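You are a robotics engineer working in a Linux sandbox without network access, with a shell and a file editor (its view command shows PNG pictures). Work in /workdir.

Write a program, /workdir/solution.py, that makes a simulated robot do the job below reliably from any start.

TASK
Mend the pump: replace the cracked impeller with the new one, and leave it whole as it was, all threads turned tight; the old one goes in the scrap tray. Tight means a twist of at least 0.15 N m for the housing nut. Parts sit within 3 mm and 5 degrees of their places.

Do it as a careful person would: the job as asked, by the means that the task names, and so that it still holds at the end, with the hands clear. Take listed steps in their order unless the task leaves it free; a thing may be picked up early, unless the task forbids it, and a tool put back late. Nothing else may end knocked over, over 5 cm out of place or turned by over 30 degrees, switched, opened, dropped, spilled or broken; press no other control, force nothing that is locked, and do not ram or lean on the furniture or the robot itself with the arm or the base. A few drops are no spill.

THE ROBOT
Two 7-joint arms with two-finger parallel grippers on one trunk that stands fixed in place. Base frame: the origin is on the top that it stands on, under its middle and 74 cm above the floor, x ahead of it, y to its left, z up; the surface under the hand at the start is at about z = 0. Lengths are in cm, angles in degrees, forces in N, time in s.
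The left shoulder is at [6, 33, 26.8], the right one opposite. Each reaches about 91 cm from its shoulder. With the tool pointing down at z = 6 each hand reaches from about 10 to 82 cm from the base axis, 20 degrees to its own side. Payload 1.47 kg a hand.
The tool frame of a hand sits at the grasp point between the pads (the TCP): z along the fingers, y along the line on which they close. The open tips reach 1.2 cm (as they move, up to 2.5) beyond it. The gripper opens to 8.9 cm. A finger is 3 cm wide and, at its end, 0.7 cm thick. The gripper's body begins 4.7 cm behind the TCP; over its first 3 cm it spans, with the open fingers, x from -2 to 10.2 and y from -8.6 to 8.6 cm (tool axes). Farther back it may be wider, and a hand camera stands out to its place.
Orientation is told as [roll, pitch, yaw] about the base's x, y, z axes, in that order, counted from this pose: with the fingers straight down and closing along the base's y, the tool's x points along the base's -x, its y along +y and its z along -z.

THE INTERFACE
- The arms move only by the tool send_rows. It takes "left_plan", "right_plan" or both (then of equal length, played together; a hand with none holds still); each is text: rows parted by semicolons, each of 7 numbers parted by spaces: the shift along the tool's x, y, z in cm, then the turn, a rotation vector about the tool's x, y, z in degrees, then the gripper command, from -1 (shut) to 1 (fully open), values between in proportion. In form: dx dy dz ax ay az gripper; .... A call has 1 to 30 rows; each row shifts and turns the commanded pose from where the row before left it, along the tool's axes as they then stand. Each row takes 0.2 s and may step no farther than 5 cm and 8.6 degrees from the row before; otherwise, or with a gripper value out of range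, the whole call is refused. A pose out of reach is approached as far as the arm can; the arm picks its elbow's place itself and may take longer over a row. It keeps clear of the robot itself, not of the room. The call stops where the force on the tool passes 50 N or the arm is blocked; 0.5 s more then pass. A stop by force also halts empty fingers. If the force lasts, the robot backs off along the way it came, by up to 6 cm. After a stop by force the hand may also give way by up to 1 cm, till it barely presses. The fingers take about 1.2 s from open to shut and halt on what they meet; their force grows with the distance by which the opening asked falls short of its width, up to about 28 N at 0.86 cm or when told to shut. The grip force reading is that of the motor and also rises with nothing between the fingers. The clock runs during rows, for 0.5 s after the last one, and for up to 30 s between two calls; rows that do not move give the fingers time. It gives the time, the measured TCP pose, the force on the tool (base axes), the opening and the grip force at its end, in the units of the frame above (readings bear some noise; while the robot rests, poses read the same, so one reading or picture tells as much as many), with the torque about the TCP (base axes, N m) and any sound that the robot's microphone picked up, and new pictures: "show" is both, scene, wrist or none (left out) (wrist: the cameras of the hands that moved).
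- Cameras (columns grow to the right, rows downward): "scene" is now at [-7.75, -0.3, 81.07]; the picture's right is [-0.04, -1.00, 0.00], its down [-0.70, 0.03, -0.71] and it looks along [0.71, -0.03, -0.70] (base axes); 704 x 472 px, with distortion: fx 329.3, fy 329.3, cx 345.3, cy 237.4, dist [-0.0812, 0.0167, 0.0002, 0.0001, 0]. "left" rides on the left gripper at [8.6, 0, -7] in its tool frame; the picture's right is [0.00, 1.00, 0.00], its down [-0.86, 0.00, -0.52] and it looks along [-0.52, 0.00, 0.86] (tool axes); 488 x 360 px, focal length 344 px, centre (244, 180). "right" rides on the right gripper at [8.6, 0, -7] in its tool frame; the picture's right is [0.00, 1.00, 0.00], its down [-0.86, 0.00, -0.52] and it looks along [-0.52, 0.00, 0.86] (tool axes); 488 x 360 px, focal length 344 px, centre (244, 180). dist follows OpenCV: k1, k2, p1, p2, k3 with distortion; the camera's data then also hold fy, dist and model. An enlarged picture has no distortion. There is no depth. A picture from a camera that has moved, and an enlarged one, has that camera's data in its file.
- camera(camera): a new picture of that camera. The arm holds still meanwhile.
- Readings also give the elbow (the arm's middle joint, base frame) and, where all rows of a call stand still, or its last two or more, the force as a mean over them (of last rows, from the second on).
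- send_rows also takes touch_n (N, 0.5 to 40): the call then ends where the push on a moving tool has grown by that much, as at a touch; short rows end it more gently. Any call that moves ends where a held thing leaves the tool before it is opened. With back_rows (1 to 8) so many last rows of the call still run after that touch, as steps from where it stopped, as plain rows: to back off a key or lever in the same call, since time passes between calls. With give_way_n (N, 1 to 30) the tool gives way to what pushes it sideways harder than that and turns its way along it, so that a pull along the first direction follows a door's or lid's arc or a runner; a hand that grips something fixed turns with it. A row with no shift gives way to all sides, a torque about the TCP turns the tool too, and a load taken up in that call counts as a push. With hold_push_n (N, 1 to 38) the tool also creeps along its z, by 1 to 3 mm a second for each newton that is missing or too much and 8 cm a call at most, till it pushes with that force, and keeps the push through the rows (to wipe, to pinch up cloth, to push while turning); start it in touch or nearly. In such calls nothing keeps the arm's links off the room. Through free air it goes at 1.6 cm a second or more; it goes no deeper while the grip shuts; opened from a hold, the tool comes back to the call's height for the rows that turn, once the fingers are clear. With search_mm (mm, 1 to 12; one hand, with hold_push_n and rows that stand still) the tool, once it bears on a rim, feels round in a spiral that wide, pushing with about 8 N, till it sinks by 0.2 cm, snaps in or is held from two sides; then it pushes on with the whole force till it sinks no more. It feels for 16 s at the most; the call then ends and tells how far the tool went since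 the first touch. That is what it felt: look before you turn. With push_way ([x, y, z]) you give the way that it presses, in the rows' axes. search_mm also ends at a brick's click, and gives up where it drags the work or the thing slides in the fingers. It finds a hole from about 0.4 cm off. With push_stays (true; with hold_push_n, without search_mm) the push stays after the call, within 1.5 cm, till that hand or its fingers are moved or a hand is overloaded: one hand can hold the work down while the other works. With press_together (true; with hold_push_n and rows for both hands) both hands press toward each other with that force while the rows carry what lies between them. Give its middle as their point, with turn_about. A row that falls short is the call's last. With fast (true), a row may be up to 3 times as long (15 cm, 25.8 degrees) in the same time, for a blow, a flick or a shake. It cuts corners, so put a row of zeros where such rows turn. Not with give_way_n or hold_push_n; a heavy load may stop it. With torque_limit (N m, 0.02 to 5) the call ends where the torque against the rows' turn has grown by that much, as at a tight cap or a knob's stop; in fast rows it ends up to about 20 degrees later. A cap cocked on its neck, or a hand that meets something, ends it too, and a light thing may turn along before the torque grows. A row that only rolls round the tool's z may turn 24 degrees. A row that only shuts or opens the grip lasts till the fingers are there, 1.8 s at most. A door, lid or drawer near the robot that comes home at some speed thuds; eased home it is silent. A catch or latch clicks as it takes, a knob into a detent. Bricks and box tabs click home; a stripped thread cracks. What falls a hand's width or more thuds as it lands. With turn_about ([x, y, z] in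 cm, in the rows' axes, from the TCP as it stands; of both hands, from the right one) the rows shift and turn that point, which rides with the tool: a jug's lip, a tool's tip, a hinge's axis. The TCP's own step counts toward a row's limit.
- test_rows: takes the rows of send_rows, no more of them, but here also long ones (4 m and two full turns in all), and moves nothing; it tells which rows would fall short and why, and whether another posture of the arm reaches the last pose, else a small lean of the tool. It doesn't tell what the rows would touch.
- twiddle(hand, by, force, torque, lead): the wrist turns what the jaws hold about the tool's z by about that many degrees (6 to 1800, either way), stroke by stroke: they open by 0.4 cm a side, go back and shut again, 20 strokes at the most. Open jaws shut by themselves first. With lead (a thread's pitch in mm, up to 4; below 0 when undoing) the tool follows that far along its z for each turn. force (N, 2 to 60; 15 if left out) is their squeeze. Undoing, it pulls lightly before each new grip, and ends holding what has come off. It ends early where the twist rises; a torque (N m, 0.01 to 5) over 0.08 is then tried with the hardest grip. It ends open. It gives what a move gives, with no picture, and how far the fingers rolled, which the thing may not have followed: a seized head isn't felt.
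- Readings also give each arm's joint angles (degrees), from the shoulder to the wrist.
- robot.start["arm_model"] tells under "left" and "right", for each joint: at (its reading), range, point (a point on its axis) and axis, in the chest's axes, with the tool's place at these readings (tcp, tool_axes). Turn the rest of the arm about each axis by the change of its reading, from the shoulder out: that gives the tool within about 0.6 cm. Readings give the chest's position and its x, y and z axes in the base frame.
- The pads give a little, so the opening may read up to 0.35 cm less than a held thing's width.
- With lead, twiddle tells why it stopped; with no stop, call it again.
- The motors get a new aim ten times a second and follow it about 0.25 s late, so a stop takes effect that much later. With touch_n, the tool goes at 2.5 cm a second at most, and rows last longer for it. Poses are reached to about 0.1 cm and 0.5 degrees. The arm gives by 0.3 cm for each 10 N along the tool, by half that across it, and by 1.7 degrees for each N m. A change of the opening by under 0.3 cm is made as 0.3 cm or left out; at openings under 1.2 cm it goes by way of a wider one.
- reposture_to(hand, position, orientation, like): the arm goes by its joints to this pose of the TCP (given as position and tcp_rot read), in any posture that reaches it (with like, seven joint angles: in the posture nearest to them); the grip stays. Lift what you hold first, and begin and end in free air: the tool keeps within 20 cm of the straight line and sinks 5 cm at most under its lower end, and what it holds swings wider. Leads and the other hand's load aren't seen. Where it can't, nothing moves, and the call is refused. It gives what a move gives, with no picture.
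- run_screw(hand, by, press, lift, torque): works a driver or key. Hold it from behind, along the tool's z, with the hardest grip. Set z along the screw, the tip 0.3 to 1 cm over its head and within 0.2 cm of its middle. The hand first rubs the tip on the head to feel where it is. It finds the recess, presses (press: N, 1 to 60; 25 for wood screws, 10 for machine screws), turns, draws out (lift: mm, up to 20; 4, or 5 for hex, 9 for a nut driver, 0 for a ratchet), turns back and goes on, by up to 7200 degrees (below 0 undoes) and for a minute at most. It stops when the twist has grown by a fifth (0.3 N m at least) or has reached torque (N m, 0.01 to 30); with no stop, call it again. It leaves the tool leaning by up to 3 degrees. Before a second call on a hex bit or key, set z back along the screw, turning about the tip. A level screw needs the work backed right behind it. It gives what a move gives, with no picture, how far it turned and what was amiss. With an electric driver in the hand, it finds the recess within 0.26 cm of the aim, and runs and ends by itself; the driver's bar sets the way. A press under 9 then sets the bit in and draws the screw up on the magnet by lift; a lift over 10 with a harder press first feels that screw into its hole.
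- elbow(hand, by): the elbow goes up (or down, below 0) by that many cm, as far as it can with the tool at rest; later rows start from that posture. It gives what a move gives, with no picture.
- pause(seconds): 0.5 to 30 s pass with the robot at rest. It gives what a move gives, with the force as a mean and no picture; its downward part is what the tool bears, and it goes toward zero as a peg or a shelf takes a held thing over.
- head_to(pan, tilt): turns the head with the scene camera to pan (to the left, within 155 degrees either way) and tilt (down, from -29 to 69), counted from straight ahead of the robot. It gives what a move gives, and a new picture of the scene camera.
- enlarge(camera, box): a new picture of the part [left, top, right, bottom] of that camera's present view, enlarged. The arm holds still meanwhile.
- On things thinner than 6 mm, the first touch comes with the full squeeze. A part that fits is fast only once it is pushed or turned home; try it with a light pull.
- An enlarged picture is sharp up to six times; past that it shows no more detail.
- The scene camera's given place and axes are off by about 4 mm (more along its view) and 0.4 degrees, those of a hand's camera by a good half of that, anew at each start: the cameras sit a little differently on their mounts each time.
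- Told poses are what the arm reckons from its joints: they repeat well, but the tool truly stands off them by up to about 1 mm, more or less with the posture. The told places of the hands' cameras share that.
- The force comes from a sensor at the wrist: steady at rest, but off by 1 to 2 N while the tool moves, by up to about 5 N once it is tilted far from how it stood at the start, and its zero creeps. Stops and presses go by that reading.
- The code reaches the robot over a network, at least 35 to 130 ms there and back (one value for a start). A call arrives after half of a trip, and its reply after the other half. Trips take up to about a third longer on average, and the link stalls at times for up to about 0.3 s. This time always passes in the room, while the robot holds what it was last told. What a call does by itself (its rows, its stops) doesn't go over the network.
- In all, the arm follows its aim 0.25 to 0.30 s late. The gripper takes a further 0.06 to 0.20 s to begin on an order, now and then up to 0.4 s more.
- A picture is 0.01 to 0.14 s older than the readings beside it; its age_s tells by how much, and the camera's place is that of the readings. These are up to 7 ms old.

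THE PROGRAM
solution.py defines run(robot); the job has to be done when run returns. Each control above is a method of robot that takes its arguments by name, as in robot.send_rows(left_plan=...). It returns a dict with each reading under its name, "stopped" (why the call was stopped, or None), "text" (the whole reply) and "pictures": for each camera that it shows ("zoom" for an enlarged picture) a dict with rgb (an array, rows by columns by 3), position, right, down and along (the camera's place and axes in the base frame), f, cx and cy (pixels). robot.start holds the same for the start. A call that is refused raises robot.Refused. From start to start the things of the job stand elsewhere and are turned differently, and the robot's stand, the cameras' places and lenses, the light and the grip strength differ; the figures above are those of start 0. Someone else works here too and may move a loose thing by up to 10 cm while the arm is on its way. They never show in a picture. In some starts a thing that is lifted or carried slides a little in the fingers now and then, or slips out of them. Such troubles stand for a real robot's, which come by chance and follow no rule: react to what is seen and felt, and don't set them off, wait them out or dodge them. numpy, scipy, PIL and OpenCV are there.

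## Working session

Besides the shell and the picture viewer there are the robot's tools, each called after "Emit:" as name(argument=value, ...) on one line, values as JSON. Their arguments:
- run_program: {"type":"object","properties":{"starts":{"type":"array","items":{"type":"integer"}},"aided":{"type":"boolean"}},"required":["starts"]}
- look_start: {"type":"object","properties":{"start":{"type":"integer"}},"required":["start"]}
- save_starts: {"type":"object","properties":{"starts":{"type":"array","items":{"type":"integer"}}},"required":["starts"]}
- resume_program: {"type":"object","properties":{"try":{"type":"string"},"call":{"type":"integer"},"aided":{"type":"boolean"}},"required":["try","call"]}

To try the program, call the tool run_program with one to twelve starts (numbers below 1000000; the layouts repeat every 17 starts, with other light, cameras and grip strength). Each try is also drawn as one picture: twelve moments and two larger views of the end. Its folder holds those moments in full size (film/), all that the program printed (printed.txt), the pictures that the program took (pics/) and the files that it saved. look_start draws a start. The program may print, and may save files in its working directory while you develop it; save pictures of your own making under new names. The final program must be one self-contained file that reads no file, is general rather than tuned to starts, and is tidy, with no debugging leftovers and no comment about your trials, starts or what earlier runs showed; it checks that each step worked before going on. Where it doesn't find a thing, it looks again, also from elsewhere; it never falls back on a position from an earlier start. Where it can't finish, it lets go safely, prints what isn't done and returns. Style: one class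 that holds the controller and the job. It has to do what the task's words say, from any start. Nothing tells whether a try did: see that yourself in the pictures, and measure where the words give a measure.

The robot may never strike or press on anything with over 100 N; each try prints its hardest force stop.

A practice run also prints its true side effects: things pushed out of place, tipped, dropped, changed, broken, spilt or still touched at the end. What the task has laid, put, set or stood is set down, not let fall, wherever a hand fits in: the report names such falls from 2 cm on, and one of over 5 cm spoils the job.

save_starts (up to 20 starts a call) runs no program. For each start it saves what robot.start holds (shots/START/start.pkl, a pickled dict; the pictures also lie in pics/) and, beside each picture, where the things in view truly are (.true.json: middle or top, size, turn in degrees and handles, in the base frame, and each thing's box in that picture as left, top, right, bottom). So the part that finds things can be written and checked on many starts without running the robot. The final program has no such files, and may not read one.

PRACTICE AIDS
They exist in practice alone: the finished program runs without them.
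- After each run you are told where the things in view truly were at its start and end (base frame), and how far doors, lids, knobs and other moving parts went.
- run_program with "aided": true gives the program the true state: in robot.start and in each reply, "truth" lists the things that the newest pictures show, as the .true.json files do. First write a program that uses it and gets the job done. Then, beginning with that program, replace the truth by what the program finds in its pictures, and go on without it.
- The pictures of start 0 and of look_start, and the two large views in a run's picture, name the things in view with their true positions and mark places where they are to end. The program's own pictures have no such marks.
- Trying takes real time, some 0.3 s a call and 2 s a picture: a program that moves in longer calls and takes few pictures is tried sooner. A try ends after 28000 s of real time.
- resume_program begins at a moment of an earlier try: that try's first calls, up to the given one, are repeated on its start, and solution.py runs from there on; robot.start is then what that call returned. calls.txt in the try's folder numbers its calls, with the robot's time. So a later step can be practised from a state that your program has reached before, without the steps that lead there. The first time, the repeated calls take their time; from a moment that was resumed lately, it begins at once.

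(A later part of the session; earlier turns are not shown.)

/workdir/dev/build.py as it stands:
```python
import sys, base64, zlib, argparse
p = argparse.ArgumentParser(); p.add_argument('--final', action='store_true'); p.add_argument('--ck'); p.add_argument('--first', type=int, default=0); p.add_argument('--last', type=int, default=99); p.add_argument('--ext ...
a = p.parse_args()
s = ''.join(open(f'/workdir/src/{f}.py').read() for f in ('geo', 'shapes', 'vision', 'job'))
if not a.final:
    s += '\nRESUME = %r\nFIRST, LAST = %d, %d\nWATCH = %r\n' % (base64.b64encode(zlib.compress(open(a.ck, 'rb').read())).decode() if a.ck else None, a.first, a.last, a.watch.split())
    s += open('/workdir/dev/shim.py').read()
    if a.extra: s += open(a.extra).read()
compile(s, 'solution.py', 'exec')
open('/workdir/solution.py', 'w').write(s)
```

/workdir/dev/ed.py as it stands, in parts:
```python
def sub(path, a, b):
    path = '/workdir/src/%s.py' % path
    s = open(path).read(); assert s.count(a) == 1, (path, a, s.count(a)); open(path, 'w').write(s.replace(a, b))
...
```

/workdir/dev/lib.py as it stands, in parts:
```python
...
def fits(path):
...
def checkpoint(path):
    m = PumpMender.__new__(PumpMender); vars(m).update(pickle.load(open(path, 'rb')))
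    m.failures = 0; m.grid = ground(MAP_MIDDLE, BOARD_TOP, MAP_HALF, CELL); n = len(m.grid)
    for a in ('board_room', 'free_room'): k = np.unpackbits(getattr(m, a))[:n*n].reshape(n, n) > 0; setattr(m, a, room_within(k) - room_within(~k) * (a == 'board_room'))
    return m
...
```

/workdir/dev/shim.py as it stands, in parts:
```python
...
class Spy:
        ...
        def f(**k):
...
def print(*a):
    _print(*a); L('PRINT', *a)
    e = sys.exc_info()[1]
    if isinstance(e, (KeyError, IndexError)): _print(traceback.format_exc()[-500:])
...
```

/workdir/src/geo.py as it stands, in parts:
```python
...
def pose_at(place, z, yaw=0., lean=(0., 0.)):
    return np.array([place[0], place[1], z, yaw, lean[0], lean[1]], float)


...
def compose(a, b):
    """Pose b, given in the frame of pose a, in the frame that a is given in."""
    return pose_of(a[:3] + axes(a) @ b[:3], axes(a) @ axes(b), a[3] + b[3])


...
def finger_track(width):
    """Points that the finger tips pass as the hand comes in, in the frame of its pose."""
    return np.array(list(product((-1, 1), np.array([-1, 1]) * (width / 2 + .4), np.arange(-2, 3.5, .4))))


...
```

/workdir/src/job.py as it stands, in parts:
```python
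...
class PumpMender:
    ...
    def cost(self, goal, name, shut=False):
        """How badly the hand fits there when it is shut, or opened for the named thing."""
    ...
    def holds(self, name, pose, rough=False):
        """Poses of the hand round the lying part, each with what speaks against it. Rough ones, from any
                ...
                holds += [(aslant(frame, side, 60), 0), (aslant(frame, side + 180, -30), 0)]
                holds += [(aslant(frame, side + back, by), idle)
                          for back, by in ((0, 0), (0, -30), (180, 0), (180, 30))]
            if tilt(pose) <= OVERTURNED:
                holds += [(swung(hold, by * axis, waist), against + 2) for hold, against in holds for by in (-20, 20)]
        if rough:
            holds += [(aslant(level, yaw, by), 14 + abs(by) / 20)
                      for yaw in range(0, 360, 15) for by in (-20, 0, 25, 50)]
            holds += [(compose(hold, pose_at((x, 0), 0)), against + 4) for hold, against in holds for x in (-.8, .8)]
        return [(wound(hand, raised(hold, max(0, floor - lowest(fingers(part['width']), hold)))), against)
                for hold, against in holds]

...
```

```bash
cd /workdir && grep -vE '^\s+(> (choose|see_held))' runs/049_start146/log.txt | cut -c1-230 | head -150
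```

```text
DROP
== step 2
PRINT To take off the second nut: resumed.
> pick_up second nut
> find second nut
> inspect second nut 3
> choose second nut
    goal [ 35.56 -13.47  25.6  120.     0.     0.  ] cost 0.0
   4 send 254.1 l [35.48, -13.39, 25.63] [0.1, 0.2, 120.2] F [0.7, -0.1, 0.2] Tz 0.0 w 8.88 j7 -0.7   
    TRUTH impeller [16.1, -3.9, 1.6] t12 y147.0; pump housing [32.2, -15.0, 9.9] t0 y-90.0; housing nut [30.0, -29.0, 1.9] t0 y26.0; housing nut [34.2, -5.2, 2.0] t90 y22.0; housing nut [28.7, -19.0, 11.5] t0 y-90.0; water pump bo
    match 1 second nut r 3 [ 36.95 -13.83  10.6    0.43   0.     0.  ] q 0.43 moved [ 1.39 -0.36  0.  ] 0.0s n 1
    match 2 second nut r 3 [ 35.02 -13.01  11.31 266.56 -63.88   3.84] q 0.77 moved [ 1.39 -2.9  10.39] 3.0s n 170
> inspect second nut 3 120.0
> choose second nut
    goal [ 35.56 -13.47  25.6    0.     0.     0.  ] cost 0.0
   8 send 261.7 l [35.62, -13.42, 25.59] [-0.1, 0.0, -0.2] F [0.9, 0.0, 0.2] Tz 0.0 w 8.88 j7 -119.1   
    match 3 second nut r 3 [ 35.16 -12.72  10.6    1.64   0.     0.  ] q 0.35 moved [-0.4   0.75  0.  ] 0.0s n 1
    match 4 second nut r 3 [ 38.88 -15.13   3.61 384.2   26.24 -58.37] q 0.53 moved [-0.6  -1.58  2.69] 3.0s n 170
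> look_round second nut
   11 send 267.3 l [30.98, -14.97, 27.97] [-0.1, 0.0, -36.9] F [0.9, -0.3, 0.3] Tz 0.0 w 8.88 j7 -150.3   
    match 5 second nut r 2.6 [33.83 -5.18  0.9  -2.74  0.    0.  ] q 0.78 moved [-0.45 -0.09  0.  ] 0.0s n 1
    match 6 second nut r 2.6 [ 33.55  -3.66   2.   112.04  83.42  33.78] q 0.83 moved [-0.72  1.43  1.08] 1.7s n 102
    match 7 second nut r 2.6 [ 52.8  -25.17   0.     0.57   0.     0.  ] q 0.18 moved [-1.45  0.85  0.  ] 0.0s n 1
    match 8 second nut r 2.6 [ 51.61 -24.81   0.71 180.08  -0.09  64.  ] q 0.30 moved [-2.62  1.19  0.69] 0.8s n 34
    match 9 second nut r 2.6 [ 55.54 -13.36   0.     0.45   0.     0.  ] q 0.18 moved [-0.77  0.34  0.  ] 0.0s n 1
    match 10 second nut r 2.6 [ 58.83 -12.35   1.1   86.47  89.83  -5.55] q 0.60 moved [2.54 1.35 1.08] 0.8s n 34
    match 11 second nut r 2.6 [ 52.84 -15.12   0.     1.5    0.     0.  ] q 0.29 moved [-1.41  2.38  0.  ] 0.0s n 1
    match 12 second nut r 2.6 [ 54.91 -16.29   1.1  261.98 -89.12  12.56] q 0.35 moved [0.67 1.21 1.08] 0.8s n 34
    match 13 second nut r 2.6 [ 55.37 -13.35   0.     0.73   0.     0.  ] q 0.24 moved [1.07 1.59 0.  ] 0.0s n 1
    match 14 second nut r 2.6 [ 56.23 -14.27   1.1  270.73 -89.99  -1.15] q 0.42 moved [1.94 0.67 1.08] 0.8s n 34
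> inspect second nut 2
> choose second nut
    goal [33.55 -3.66 16.    0.    0.    0.  ] cost 0.0
   20 send 275.0 l [33.54, -3.61, 20.07] [-0.1, -0.1, 0.1] F [0.8, -0.2, 0.3] Tz 0.0 w 8.88 j7 -127.1   
   21 send 277.4 l [33.55, -3.59, 16.05] [0.0, 0.0, -0.1] F [0.5, -0.1, 0.0] Tz 0.0 w 8.88 j7 -126.2  {'touch_n': 12} 
    match 15 second nut r 2 [ 33.58  -3.66   2.   111.54  83.71  33.04] q 0.74 moved [ 0.03 -0.    0.  ] 0.0s n 1
    match 16 second nut r 2 [ 33.11  -4.66   1.61 182.04  -2.28  63.96] q 0.79 moved [-0.86 -0.11  0.69] 1.5s n 102
> inspect second nut 2 0.0
> choose second nut
    goal [ 33.55  -3.66  16.   120.     0.     0.  ] cost 0.0
   25 send 283.0 l [33.55, -3.61, 20.0] [-0.2, -0.3, 120.1] F [0.8, -0.2, 0.3] Tz 0.01 w 8.88 j7 -6.7   
   26 send 285.5 l [33.56, -3.62, 16.03] [-0.2, -0.3, 119.9] F [1.0, -0.4, -0.1] Tz 0.01 w 8.88 j7 -5.7  {'touch_n': 12} 
    match 17 second nut r 2 [ 33.55  -3.66   2.   112.04  83.42  33.78] q 0.00 moved [0. 0. 0.] 0.0s n 1
    match 18 second nut r 2 [34.23 -5.16  0.92 90.05  0.    0.  ] q 0.82 moved [ 0.34 -0.66  0.  ] 1.7s n 102
   29 send 291.4 l [31.05, -14.92, 28.03] [0.0, 0.0, 23.3] F [0.6, -0.1, 0.0] Tz 0.01 w 8.88 j7 -89.4   
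    match 19 second nut r 2.6 [33.81 -5.41  0.9   7.07  0.    0.  ] q 0.89 moved [-0.54 -0.48  0.  ] 0.0s n 1
    match 20 second nut r 2.6 [ 34.83  -4.81   1.61 388.7   30.74 -56.14] q 0.82 moved [0.49 0.13 0.69] 2.3s n 136
    match 21 second nut r 2.6 [ 52.8  -23.87   0.     0.7    0.     0.  ] q 0.18 moved [-1.45 -1.12  0.  ] 0.0s n 1
    match 22 second nut r 2.6 [ 51.6  -20.83   0.71 180.26  -0.29  64.  ] q 0.29 moved [-2.63  1.92  0.69] 0.8s n 34
    match 23 second nut r 2.6 [51.14 -3.43  0.    0.7   0.    0.  ] q 0.35 moved [1.27 2.19 0.  ] 0.0s n 1
    match 24 second nut r 2.6 [ 50.62  -3.52   1.1  107.94  85.62  27.72] q 0.61 moved [0.76 2.11 1.08] 1.2s n 68
    match 25 second nut r 2.6 [ 39.73 -13.84   0.9    0.23   0.     0.  ] q 0.32 moved [-1.08 -0.14  0.  ] 0.0s n 1
    match 26 second nut r 2.6 [ 39.73 -13.42   2.   107.08  86.03  26.43] q 0.53 moved [-1.07  0.27  1.08] 2.6s n 168
    match 27 second nut r 2.6 [ 52.82 -25.34   0.     0.65   0.     0.  ] q 0.18 moved [-1.43  2.03  0.  ] 0.0s n 1
    match 28 second nut r 2.6 [ 51.67 -25.91   0.71 212.47 -34.36  53.99] q 0.29 moved [-2.56  1.46  0.69] 0.8s n 34
> inspect second nut 2
> choose second nut
    goal [33.81 -5.41 14.9   0.    0.    0.  ] cost 0.0
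   38 send 301.9 l [33.84, -5.38, 20.06] [-0.2, -0.2, -0.1] F [1.0, -0.1, 0.4] Tz 0.01 w 8.88 j7 -125.0   
   39 send 304.7 l [33.79, -5.38, 14.88] [-0.2, -0.2, -0.1] F [1.0, -0.2, 0.5] Tz 0.01 w 8.88 j7 -122.8  {'touch_n': 12} 
    match 29 second nut r 2 [35.11 -4.99  0.9  13.05  0.    0.  ] q 0.62 moved [1.3  0.42 0.  ] 0.0s n 1
    match 30 second nut r 2 [ 34.92  -5.04   1.61 376.6   18.29 -61.33] q 0.83 moved [1.12 0.37 0.69] 1.5s n 102
> inspect second nut 2 0.0
> choose second nut
    goal [ 33.81  -5.41  14.9  120.     0.     0.  ] cost 0.0
   43 send 310.7 l [33.78, -5.37, 19.99] [-0.1, -0.1, 119.9] F [0.9, -0.2, 0.1] Tz 0.01 w 8.88 j7 -4.8   
   44 send 313.6 l [33.78, -5.4, 14.92] [-0.1, -0.1, 119.7] F [1.0, 0.0, 0.3] Tz 0.01 w 8.88 j7 -3.2  {'touch_n': 12} 
    match 31 second nut r 2 [34.2  -5.25  0.9   6.75  0.    0.  ] q 0.81 moved [0.4  0.17 0.  ] 0.0s n 1
    match 32 second nut r 2 [ 34.59  -6.12   2.   292.13 -83.37 -33.9 ] q 0.99 moved [ 0.78 -0.7   1.08] 1.6s n 102
> find tray
> inspect tray 3
> choose tray
    goal [34.89  3.02 15.9  60.    0.    0.  ] cost 0.0
   48 send 318.3 l [34.89, 3.05, 19.99] [0.0, 0.2, 60.1] F [0.9, -0.2, 0.2] Tz 0.01 w 8.88 j7 -76.8   
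   49 send 320.8 l [34.87, 3.04, 15.87] [0.0, 0.1, 60.2] F [1.1, -0.1, 0.3] Tz 0.01 w 8.88 j7 -75.7  {'touch_n': 12} 
    match 33 tray r 3 [35.39  3.32  0.9   3.9   0.    0.  ] q 0.85 moved [0.51 0.3  0.  ] 0.3s n 1
> choose second nut
    goal [ 34.1   -4.91   3.79 270.     0.     0.  ] cost 11.97
   53 send 327.7 l [34.12, -4.94, 20.01] [0.0, 0.0, -89.9] F [1.0, 0.0, 0.4] Tz 0.0 w 4.2 j7 144.6   
   54 send 332.8 l [34.09, -4.89, 9.28] [-0.1, 0.0, -90.0] F [1.1, 0.0, 0.3] Tz 0.01 w 4.2 j7 149.9  {'touch_n': 12} 
    match 34 second nut r 1 [ 34.67  -6.06   2.   292.46 -83.17 -34.39] q 1.00 moved [0.08 0.05 0.  ] 0.0s n 1
   57 send 334.4 l [34.2, -4.87, 7.77] [-0.1, 0.0, -90.1] F [0.9, 0.3, 0.4] Tz 0.0 w 4.2 j7 150.9  {'touch_n': 12} 
   58 send 336.0 l [34.2, -4.89, 6.07] [-0.1, 0.0, -90.0] F [1.0, -0.1, 1.5] Tz 0.0 w 4.2 j7 152.1  {'touch_n': 6} ['stopped in row 3 (left hand): TOUCH']
   59 send 336.8 l [34.17, -4.86, 6.15] [-0.1, 0.0, -90.0] F [1.1, -0.1, 0.2] Tz 0.01 w 4.2 j7 152.1   
   60 send 337.5 l [34.18, -4.88, 6.16] [-0.1, 0.0, -90.0] F [1.1, -0.1, 0.3] Tz 0.01 w 4.2 j7 152.1   
   61 send 338.3 l [34.1, -4.84, 8.81] [0.0, -0.1, -90.0] F [1.2, -0.1, 0.0] Tz 0.01 w 4.2 j7 150.1   
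PRINT To take off the second nut: the second nut was missed by the fingers.
> pick_up second nut
> find second nut
> inspect second nut 3
> choose second nut
    goal [ 34.67  -6.06  17.   270.     0.     0.  ] cost 0.0
   65 send 343.2 l [34.64, -6.05, 16.95] [-0.1, 0.0, -90.1] F [1.1, 0.0, 0.4] Tz 0.01 w 8.85 j7 146.8  {'touch_n': 12} 
    match 35 second nut r 3 [ 34.61  -6.07   2.   292.58 -83.1  -34.56] q 0.95 moved [-0.06 -0.    0.  ] 0.0s n 1
> find tray
> inspect tray 3
> choose tray
    goal [ 35.39   3.32  15.9  270.     0.     0.  ] cost 0.0
   69 send 345.1 l [35.36, 3.33, 20.0] [0.1, -0.2, -90.0] F [1.5, 0.1, 0.3] Tz 0.0 w 8.85 j7 131.8   
   70 send 347.6 l [35.36, 3.33, 15.92] [0.1, -0.1, -90.1] F [1.2, -0.1, 0.2] Tz 0.01 w 8.85 j7 133.1  {'touch_n': 12} 
    match 36 tray r 3 [35.45  3.25  0.9   3.87  0.    0.  ] q 0.74 moved [ 0.05 -0.07  0.  ] 0.3s n 1
> choose second nut
    goal [ 34.17  -3.6    3.86 124.21 -60.75 -12.26] cost 23.336
   74 send 354.3 l [33.14, 1.45, 23.03] [36.3, 54.6, 143.6] F [-0.6, 0.2, 1.0] Tz 0.09 w 4.23 j7 -106.9   
   75 send 361.8 l [33.19, 1.14, 6.45] [36.3, 54.6, 143.5] F [-0.2, 0.2, 0.7] Tz 0.03 w 4.23 j7 -136.3  {'touch_n': 12} 
    match 37 second nut r 1 [ 34.64  -6.06   2.   292.45 -83.18 -34.37] q 0.99 moved [0.03 0.01 0.  ] 0.0s n 1
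   78 send 363.4 l [33.48, -0.12, 5.69] [35.7, 54.4, 143.0] F [-0.3, 0.3, 0.9] Tz 0.03 w 4.23 j7 -135.2  {'touch_n': 12} 
   79 send 364.8 l [33.7, -1.09, 5.25] [35.8, 54.4, 143.1] F [-0.3, 0.6, 2.8] Tz 0.05 w 4.23 j7 -134.3  {'touch_n': 6} ['stopped in row 2 (left hand): TOUCH']
   80 send 365.5 l [33.7, -0.99, 5.26] [35.8, 54.4, 143.0] F [-0.4, -0.1, 1.5] Tz 0.05 w 4.23 j7 -134.5   
   81 send 366.3 l [33.72, -0.93, 5.29] [35.7, 54.4, 143.0] F [-0.3, 0.1, 1.5] Tz 0.04 w 4.23 j7 -134.5   
   82 send 367.0 l [33.35, 0.76, 6.12] [35.7, 54.4, 143.0] F [-0.4, 0.3, 0.9] Tz 0.04 w 4.23 j7 -136.0   
PRINT To take off the second nut: the second nut was missed by the fingers.
   85 send 373.7 l [28.02, 54.39, 33.17] [0.0, 0.0, -142.0] F [1.0, 0.2, 0.1] Tz -0.01 w 4.23 j7 12.7   
   86 send 375.1 l [25.28, 55.97, 32.88] [0.2, 0.1, -136.0] F [1.2, 0.1, 0.2] Tz -0.01 w 4.23 j7 14.6   
> tuck left
   87 repo 376.2 l [25.29, 55.97, 33.05] [0.1, 0.1, -130.1] F [1.0, 0.1, 0.1] Tz -0.01 w 4.23 j7 31.6  {'position': [25.28362829059618, 55.981333293569335, 33.0], 'orientation': [0, 0, 230.0], 'like': [10, -49, -39, 130, -29, 92, 
> pick_up second nut
> find second nut
> inspect second nut 3
> choose second nut
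    goal [ 34.64  -6.06  17.   120.     0.     0.  ] cost 0.0
   90 send 383.0 l [34.57, -5.98, 19.97] [0.1, -0.1, 120.1] F [1.1, -0.3, 0.4] Tz -0.01 w 8.85 j7 -6.9   
   91 send 385.0 l [34.62, -6.02, 16.97] [0.1, -0.1, 120.1] F [0.7, -0.2, 0.3] Tz -0.01 w 8.85 j7 -7.3  {'touch_n': 12} 
    match 38 second nut r 3 [ 34.61  -6.11   2.   292.49 -83.16 -34.43] q 0.97 moved [-0.03 -0.06  0.  ] 0.0s n 1
> find tray
> inspect tray 3
> choose tray
    goal [35.45  3.25 15.9   0.    0.    0.  ] cost 0.0
   95 send 389.3 l [35.48, 3.28, 19.97] [-0.3, 0.0, -0.2] F [0.9, -0.1, 0.0] Tz -0.01 w 8.85 j7 -133.6   
   96 send 391.8 l [35.42, 3.27, 15.86] [-0.2, 0.0, 0.0] F [1.0, 0.2, 0.3] Tz -0.01 w 8.85 j7 -133.9  {'touch_n': 12} 
    match 39 tray r 3 [35.4   3.3   0.9   4.03  0.    0.  ] q 0.76 moved [-0.05  0.04  0.  ] 0.3s n 1
> choose second nut
    goal [ 34.11  -4.91   3.79 270.     0.     0.  ] cost 16.506
   100 send 399.3 l [34.38, -3.96, 20.02] [0.1, -0.1, -122.5] F [1.2, 0.2, 0.4] Tz -0.01 w 4.2 j7 110.0   
   101 send 400.6 l [34.14, -4.89, 20.01] [0.0, -0.1, -90.1] F [0.8, 0.2, 0.2] Tz -0.01 w 4.2 j7 143.4   
   102 send 405.8 l [34.11, -4.88, 9.31] [0.0, -0.1, -90.3] F [1.2, 0.0, -0.1] Tz 0.0 w 4.2 j7 144.1  {'touch_n': 12} 
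    match 40 second nut r 1 [ 34.64  -6.09   2.   293.22 -82.71 -35.49] q 1.00 moved [0.03 0.02 0.  ] 0.0s n 1
   105 send 407.3 l [34.11, -4.91, 7.77] [0.0, 0.0, -89.8] F [1.1, 0.1, 0.3] Tz 0.0 w 4.2 j7 144.8  {'touch_n': 12} 
   106 send 408.9 l [34.17, -4.94, 6.07] [-0.1, 0.0, -89.8] F [0.8, 0.3, 1.1] Tz -0.01 w 4.2 j7 144.9  {'touch_n': 6} ['stopped in row 2 (left hand): TOUCH']
   107 send 409.7 l [34.18, -4.92, 6.2] [0.0, -0.1, -89.8] F [1.1, 0.2, 0.0] Tz -0.01 w 4.2 j7 145.0   
   108 send 410.4 l [34.18, -4.92, 6.2] [0.0, -0.1, -89.8] F [1.0, 0.2, 0.1] Tz -0.01 w 4.2 j7 145.0   
   109 send 411.2 l [34.07, -4.87, 8.77] [0.0, 0.0, -90.3] F [1.4, -0.2, 0.0] Tz -0.01 w 4.2 j7 144.2   
PRINT To take off the second nut: the second nut was missed by the fingers.
> pick_up second nut
> find second nut
> inspect second nut 3
> choose second nut
    goal [ 34.64  -6.09  17.   270.     0.     0.  ] cost 0.0
   113 send 416.1 l [34.6, -6.13, 17.0] [0.0, -0.1, -90.3] F [0.8, 0.1, 0.0] Tz -0.01 w 8.85 j7 144.1  {'touch_n': 12} 
    match 41 second nut r 3 [ 34.66  -6.06   2.   292.69 -83.03 -34.72] q 0.97 moved [0.02 0.03 0.  ] 0.0s n 1
```

View /workdir/runs/049_start146/film.png

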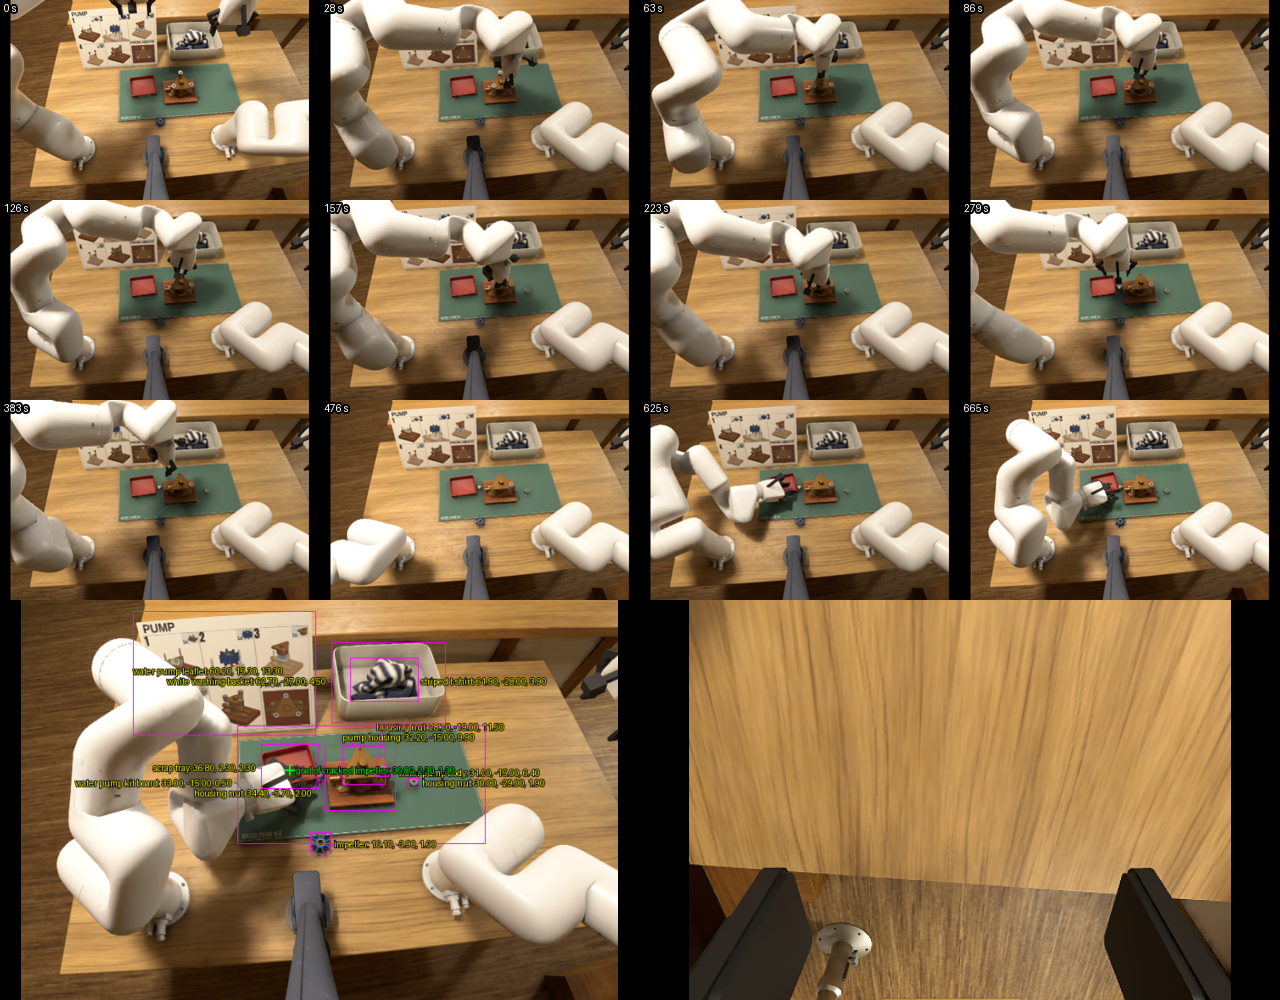

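```bash
cd /workdir && cat dev/lib.py | head -60; cat dev/ed.py
```

```text
import json, glob, time, sys, os
from PIL import Image
for _f in ('geo', 'shapes', 'vision'):
    exec(compile(open(f'/workdir/src/{_f}.py').read(), f'/workdir/src/{_f}.py', 'exec'))
np.set_printoptions(precision=3, suppress=True, linewidth=160)
def load(path):
    c = json.load(open(path.replace('.png', '.json')))
    c['rgb'] = np.array(Image.open(path).convert('RGB'))
    return c
def draw(view, shape, pose, k=2, img=None, colour=(255, 0, 255)):
    im = cv2.resize(view['rgb'], None, fx=k, fy=k, interpolation=cv2.INTER_CUBIC) if img is None else img
    p, _ = seen_edges(view, shape, pose)
    for u, v in project(view, p @ axes(pose).T + pose[:3]) * k:
        cv2.circle(im, (int((u-.5)*8), int((v-.5)*8)), 7, colour, -1, cv2.LINE_AA, 3)
    return im
def sheet(ims, cols, out='/tmp/m.png'):
    h = max(i.shape[0] for i in ims); w = max(i.shape[1] for i in ims)
    S = np.zeros((h*((len(ims)+cols-1)//cols), w*cols, 3), np.uint8)
    for n, i in enumerate(ims): S[h*(n//cols):h*(n//cols)+i.shape[0], w*(n % cols):w*(n % cols)+i.shape[1]] = i
    Image.fromarray(S).save(out)
def audit(cases, names=None):
    """cases: (view, shape, pose). Per prism and rim: radial and height offsets of the picture's edges."""
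    acc = {}
    for v, S, p in cases:
        m = edge_marks(v, S, p, .12)
        if m is None: continue
        pts, px, ac, w = m
        R = axes(p); f = lambda q: ((project(v, q @ R.T + p[:3]) - px)*ac).sum(1)
        r0 = f(pts)
        for k, (o, b, t) in enumerate(S):
            side = np.roll(o, -1, 0)-o; L = np.linalg.norm(side, axis=1); n = side[:, ::-1]*[1, -1]/L[:, None]
            d = pts[:, :2] @ n.T - (n*o).sum(1); on = np.abs(d.max(1)) < 1e-4
            N = np.c_[n[d.argmax(1)], np.zeros(len(pts))]
            for tag, sel in (('top', np.abs(pts[:, 2]-t+.01) < 1e-4), ('bot', (np.abs(pts[:, 2]-b-.01) < 1e-4) & (t > b)), ('sil', (pts[:, 2] > b+.02) & (pts[:, 2] < t-.02))):
                i = on & sel
                if i.any(): acc.setdefault((names[k] if names else k, tag), []).append(np.c_[r0, (f(pts+.01*N)-r0)*100, (f(pts+[0, 0, .01])-r0)*100, w][i])
    for key, a in acc.items():
        a = np.vstack(a); x = np.zeros(2)
        for _ in range(10):
            w = a[:, 3]/(1+((a[:, 0]+a[:, 1:3] @ x)/.03)**2)
            x = -np.linalg.solve(a[:, 1:3].T*w @ a[:, 1:3]+np.eye(2)*.05, a[:, 1:3].T @ (w*a[:, 0]))
        print(key, len(a), 'dr %.3f dz %.3f' % tuple(x), 'inl %.2f w %.2f' % (np.mean((np.abs(a[:, 0]+a[:, 1:3] @ x) < .04) & (a[:, 3] > 0)), a[:, 3].mean()))
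import pickle
def fits(path):
    out = []
    with open(path + '/fits.pkl', 'rb') as f:
        while True:
            try: d = pickle.load(f)
            except EOFError: return out
            v = d['view']; v['rgb'] = cv2.imdecode(v['jpg'], 1)
            v['image'] = cv2.GaussianBlur(np.sqrt(np.float32(v['rgb']) + 10), (0, 0), .8)
            out.append(d)
exec(compile(open('/workdir/src/job.py').read(), '/workdir/src/job.py', 'exec'))
def checkpoint(path):
    m = PumpMender.__new__(PumpMender); vars(m).update(pickle.load(open(path, 'rb')))
    m.failures = 0; m.grid = ground(MAP_MIDDLE, BOARD_TOP, MAP_HALF, CELL); n = len(m.grid)
    for a in ('board_room', 'free_room'): k = np.unpackbits(getattr(m, a))[:n*n].reshape(n, n) > 0; setattr(m, a, room_within(k) - room_within(~k) * (a == 'board_room'))
    return m
def mapof(m, spots=(), k=3):
    im = np.zeros((*m.free_room.shape, 3), np.uint8); im[m.free_room > 0] = (150, 120, 80); im[m.board_room > 0] = (60, 110, 80)
def sub(path, a, b):
    path = '/workdir/src/%s.py' % path
    s = open(path).read(); assert s.count(a) == 1, (path, a, s.count(a)); open(path, 'w').write(s.replace(a, b))
def method(name, text, path='job'):
    """Replaces the def of that name (up to the next def, comment rule or class end)."""
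    import re
    path = '/workdir/src/%s.py' % path
    s = open(path).read()
    m = re.search(r'^( *)def %s\(.*?(?=\n+(?:\1def |\1@|\1# ----|def |# ----|[A-Z_]+[ ,].*=)|\n*\Z)' % name, s, re.S | re.M)
    assert m, name
    open(path, 'w').write(s[:m.start()] + text.strip('\n') + s[m.end():] if text else s[:m.start()] + s[m.end():].lstrip('\n'))
```

```bash
cd /workdir && cp -r src /tmp/src_v9 && cat > /tmp/t.py <<'E'
exec(open('/workdir/dev/lib.py').read())
m = checkpoint('runs/048_start146/ck02.pkl')
F = fits('runs/049_start146')
d = [f for f in F if f['n']==34][0]
m.lying = d['lying']; m.fitted = d['fitted']; m.hand='left'; m.snags=[]; m.held=None
name='second nut'; pose=d['pose']; m.lying[name]=pose
print(m.lying)
for w in (1,1.3,1.5):
    def finger_track(width): return np.array(list(product((-w, w), np.array([-1, 1]) * (width / 2 + .4), np.arange(-2, 3.5, .4))))
    H = m.holds(name, pose, True)
    c = [(m.cost(h,name), a, h) for h,a in H]
    c.sort(key=lambda x:x[0]+x[1])
    print(w)
    for x in c[:6]: print('  %.1f %.1f'%x[:2], x[2])
E
python3 /tmp/t.py
```

```text
{'pump': array([ 31.029, -14.945,   0.9  ,   0.14 ,   0.   ,   0.   ]), 'tray': array([35.393,  3.323,  0.9  ,  3.904,  0.   ,  0.   ]), 'new impeller': array([17.123, -4.273,  0.   ,  0.   ,  0.   ,  0.   ]), 'first nut': array([ 30.  , -29.  ,   0.92, 210.  ,   0.  ,   0.  ]), 'second nut': array([ 34.666,  -6.064,   2.   , 292.464, -83.171, -34.389])}
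1
  12.5 14.0 [ 34.169  -4.862   3.79  270.      0.      0.   ]
  23.0 6.0 [ 34.231  -3.592   3.863 124.09  -60.776 -12.137]
  12.1 18.0 [ 34.376  -4.089   3.79  255.      0.      0.   ]
  31.4 0.0 [ 33.577  -3.43    3.319 112.464 -55.447 -22.926]
  30.0 2.0 [ 33.86   -3.313   3.863 124.09  -60.776 -12.137]
  30.1 4.0 [ 33.424  -3.06    3.319 112.464 -55.447 -22.926]
1.3
  12.5 14.0 [ 34.169  -4.862   3.79  270.      0.      0.   ]
  25.0 2.0 [ 33.86   -3.313   3.863 124.09  -60.776 -12.137]
  23.0 6.0 [ 34.231  -3.592   3.863 124.09  -60.776 -12.137]
  15.3 14.0 [ 34.169  -4.862   3.79  255.      0.      0.   ]
  12.1 18.0 [ 34.376  -4.089   3.79  255.      0.      0.   ]
  31.4 0.0 [ 33.577  -3.43    3.319 112.464 -55.447 -22.926]
1.5
  23.0 6.0 [ 34.231  -3.592   3.863 124.09  -60.776 -12.137]
  12.1 18.0 [ 34.376  -4.089   3.79  255.      0.      0.   ]
  31.4 0.0 [ 33.577  -3.43    3.319 112.464 -55.447 -22.926]
  30.0 2.0 [ 33.86   -3.313   3.863 124.09  -60.776 -12.137]
  30.1 4.0 [ 33.424  -3.06    3.319 112.464 -55.447 -22.926]
  30.1 4.0 [ 33.729  -3.799   3.588 112.464 -55.447 -22.926]
```

```bash
cd /workdir && cat > /tmp/e.py <<'E'
exec(open('/workdir/dev/ed.py').read())
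sub('geo', "product((-1, 1), np.array([-1, 1]) * (width / 2 + .4), np.arange(-2, 3.5, .4))", "product((-1.5, 1.5), np.array([-1, 1]) * (width / 2 + .4), np.arange(-2, 3.5, .4))")
sub('job', """            holds += [(compose(hold, pose_at((x, 0), 0)), against + 4) for hold, against in holds for x in (-.8, .8)]
""", """            holds += [(compose(hold, pose_at((x, 0), 0)), against + 5 * abs(x))
                      for hold, against in holds for x in (-.8, -.35, .35, .8)]
""")
E
python3 /tmp/e.py; cat > /tmp/t.py <<'E'
exec(open('/workdir/dev/lib.py').read())
m = checkpoint('runs/048_start146/ck02.pkl')
F = fits('runs/049_start146')
d = [f for f in F if f['n']==34][0]
m.lying = d['lying']; m.fitted = d['fitted']; m.hand='left'; m.snags=[]; m.held=None
name='second nut'; pose=d['pose']; m.lying[name]=pose
t=time.time()
H = m.holds(name, pose, True)
c = [(m.cost(h,name), a, h) for h,a in H]
print(len(H), time.time()-t)
c.sort(key=lambda x:x[0]+x[1])
for x in c[:6]: print('  %.1f %.1f'%x[:2], x[2])
name='first nut'; pose=m.lying[name]
t=time.time()
H = m.holds(name, pose, True)
c = [(m.cost(h,name), a, h) for h,a in H]
print(len(H), time.time()-t)
c.sort(key=lambda x:x[0]+x[1])
for x in c[:6]: print('  %.1f %.1f'%x[:2], x[2])
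E
python3 /tmp/t.py
```

```text
570 0.9589934349060059
  10.9 15.8 [ 34.169  -5.212   3.79  270.      0.      0.   ]
  11.3 15.8 [ 34.26   -4.524   3.79  255.      0.      0.   ]
  23.0 6.0 [ 34.231  -3.592   3.863 124.09  -60.776 -12.137]
  12.1 18.0 [ 34.376  -4.089   3.79  255.      0.      0.   ]
  31.4 0.0 [ 33.577  -3.43    3.319 112.464 -55.447 -22.926]
  30.0 2.0 [ 33.86   -3.313   3.863 124.09  -60.776 -12.137]
1110 1.782320261001587
  0.0 0.0 [ 30.   -29.     4.02 210.     0.     0.  ]
  0.0 0.0 [ 30.   -29.     4.02  90.     0.     0.  ]
  0.0 0.0 [ 30.   -29.     4.02 110.     0.     0.  ]
  0.0 0.0 [ 30.   -29.     4.02 130.     0.     0.  ]
  0.0 0.0 [ 30.   -29.     4.02 150.     0.     0.  ]
  0.0 0.0 [ 30.   -29.     4.02 190.     0.     0.  ]
```

```bash
cd /workdir && sed -i 's/against + 5 \* abs(x))/against + 3 + abs(x))/' src/job.py && python3 /tmp/t.py | head -4 && python3 dev/mkres.py 048_start146 "second nut"
```

```text
570 0.920802116394043
  10.9 17.4 [ 34.169  -5.212   3.79  270.      0.      0.   ]
  11.3 17.4 [ 34.26   -4.524   3.79  255.      0.      0.   ]
  23.0 5.8 [ 34.231  -3.592   3.863 124.09  -60.776 -12.137]
resume at call 164
```

Emit:
resume_program(try="048_start146", call=164, aided=true)

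```text
start 146: the program ran to its end; ended at 335 s after 52 calls; force stops 0; side effects: none; picture: runs/050_start146/film.png
truly, at the start (base frame, cm): impeller middle [16.1, -3.9, 1.6], turned 147.0 degrees; pump housing middle [32.2, -15.0, 9.9], turned -90.0 degrees; housing nut middle [35.6, -15.0, 11.5], turned -90.0 degrees; housing nut middle [28.7, -11.0, 11.5], turned -90.0 degrees; housing nut middle [28.7, -19.0, 11.5], turned -90.0 degrees; scrap tray top [35.4, 3.2, 1.3], turned -86.0 degrees; water pump leaflet middle [60.2, 15.3, 13.3], turned -91.0 degrees; water pump body middle [31.0, -15.0, 6.4], turned -90.0 degrees; scrap tray middle [35.4, 3.2, 2.3], turned -86.0 degrees; water pump kit board middle [33.0, -15.0, 0.5], turned -90.0 degrees; striped t-shirt middle [61.9, -28.0, 3.9], its own corners (two of the hem, then the upper outer ends) [[69.9, -28.4, 0.6], [62.3, -30.3, 0.5], [60.2, -18.2, 0.5], [67.9, -35.3, 0.7]], the middle of its top edge [52.8, -22.7, 0.5], 17% lying open; white washing basket middle [62.7, -27.0, 4.5], turned -90.0 degrees
truly, at the end (base frame, cm): impeller middle [16.1, -3.9, 1.6], turned 147.0 degrees; pump housing middle [32.2, -15.0, 9.9], turned -90.0 degrees; housing nut middle [30.0, -29.0, 1.9], turned 26.0 degrees; housing nut middle [24.0, 0.8, 2.0], turned -99.0 degrees; housing nut middle [28.7, -19.0, 11.5], turned -90.0 degrees; scrap tray middle [35.4, 3.3, 2.3], turned -86.0 degrees; water pump body middle [31.0, -15.0, 6.4], turned -90.0 degrees; water pump kit board middle [33.0, -15.0, 0.5], turned -90.0 degrees; water pump leaflet middle [60.2, 15.3, 13.3], turned -91.0 degrees
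To take off the second nut: resumed.
end 335.1
```

```bash
cd /workdir && cp -r src /tmp/src_v10 && python3 dev/build.py && awk 'length>120' src/*.py | head -3
```

```text
(no output)
```

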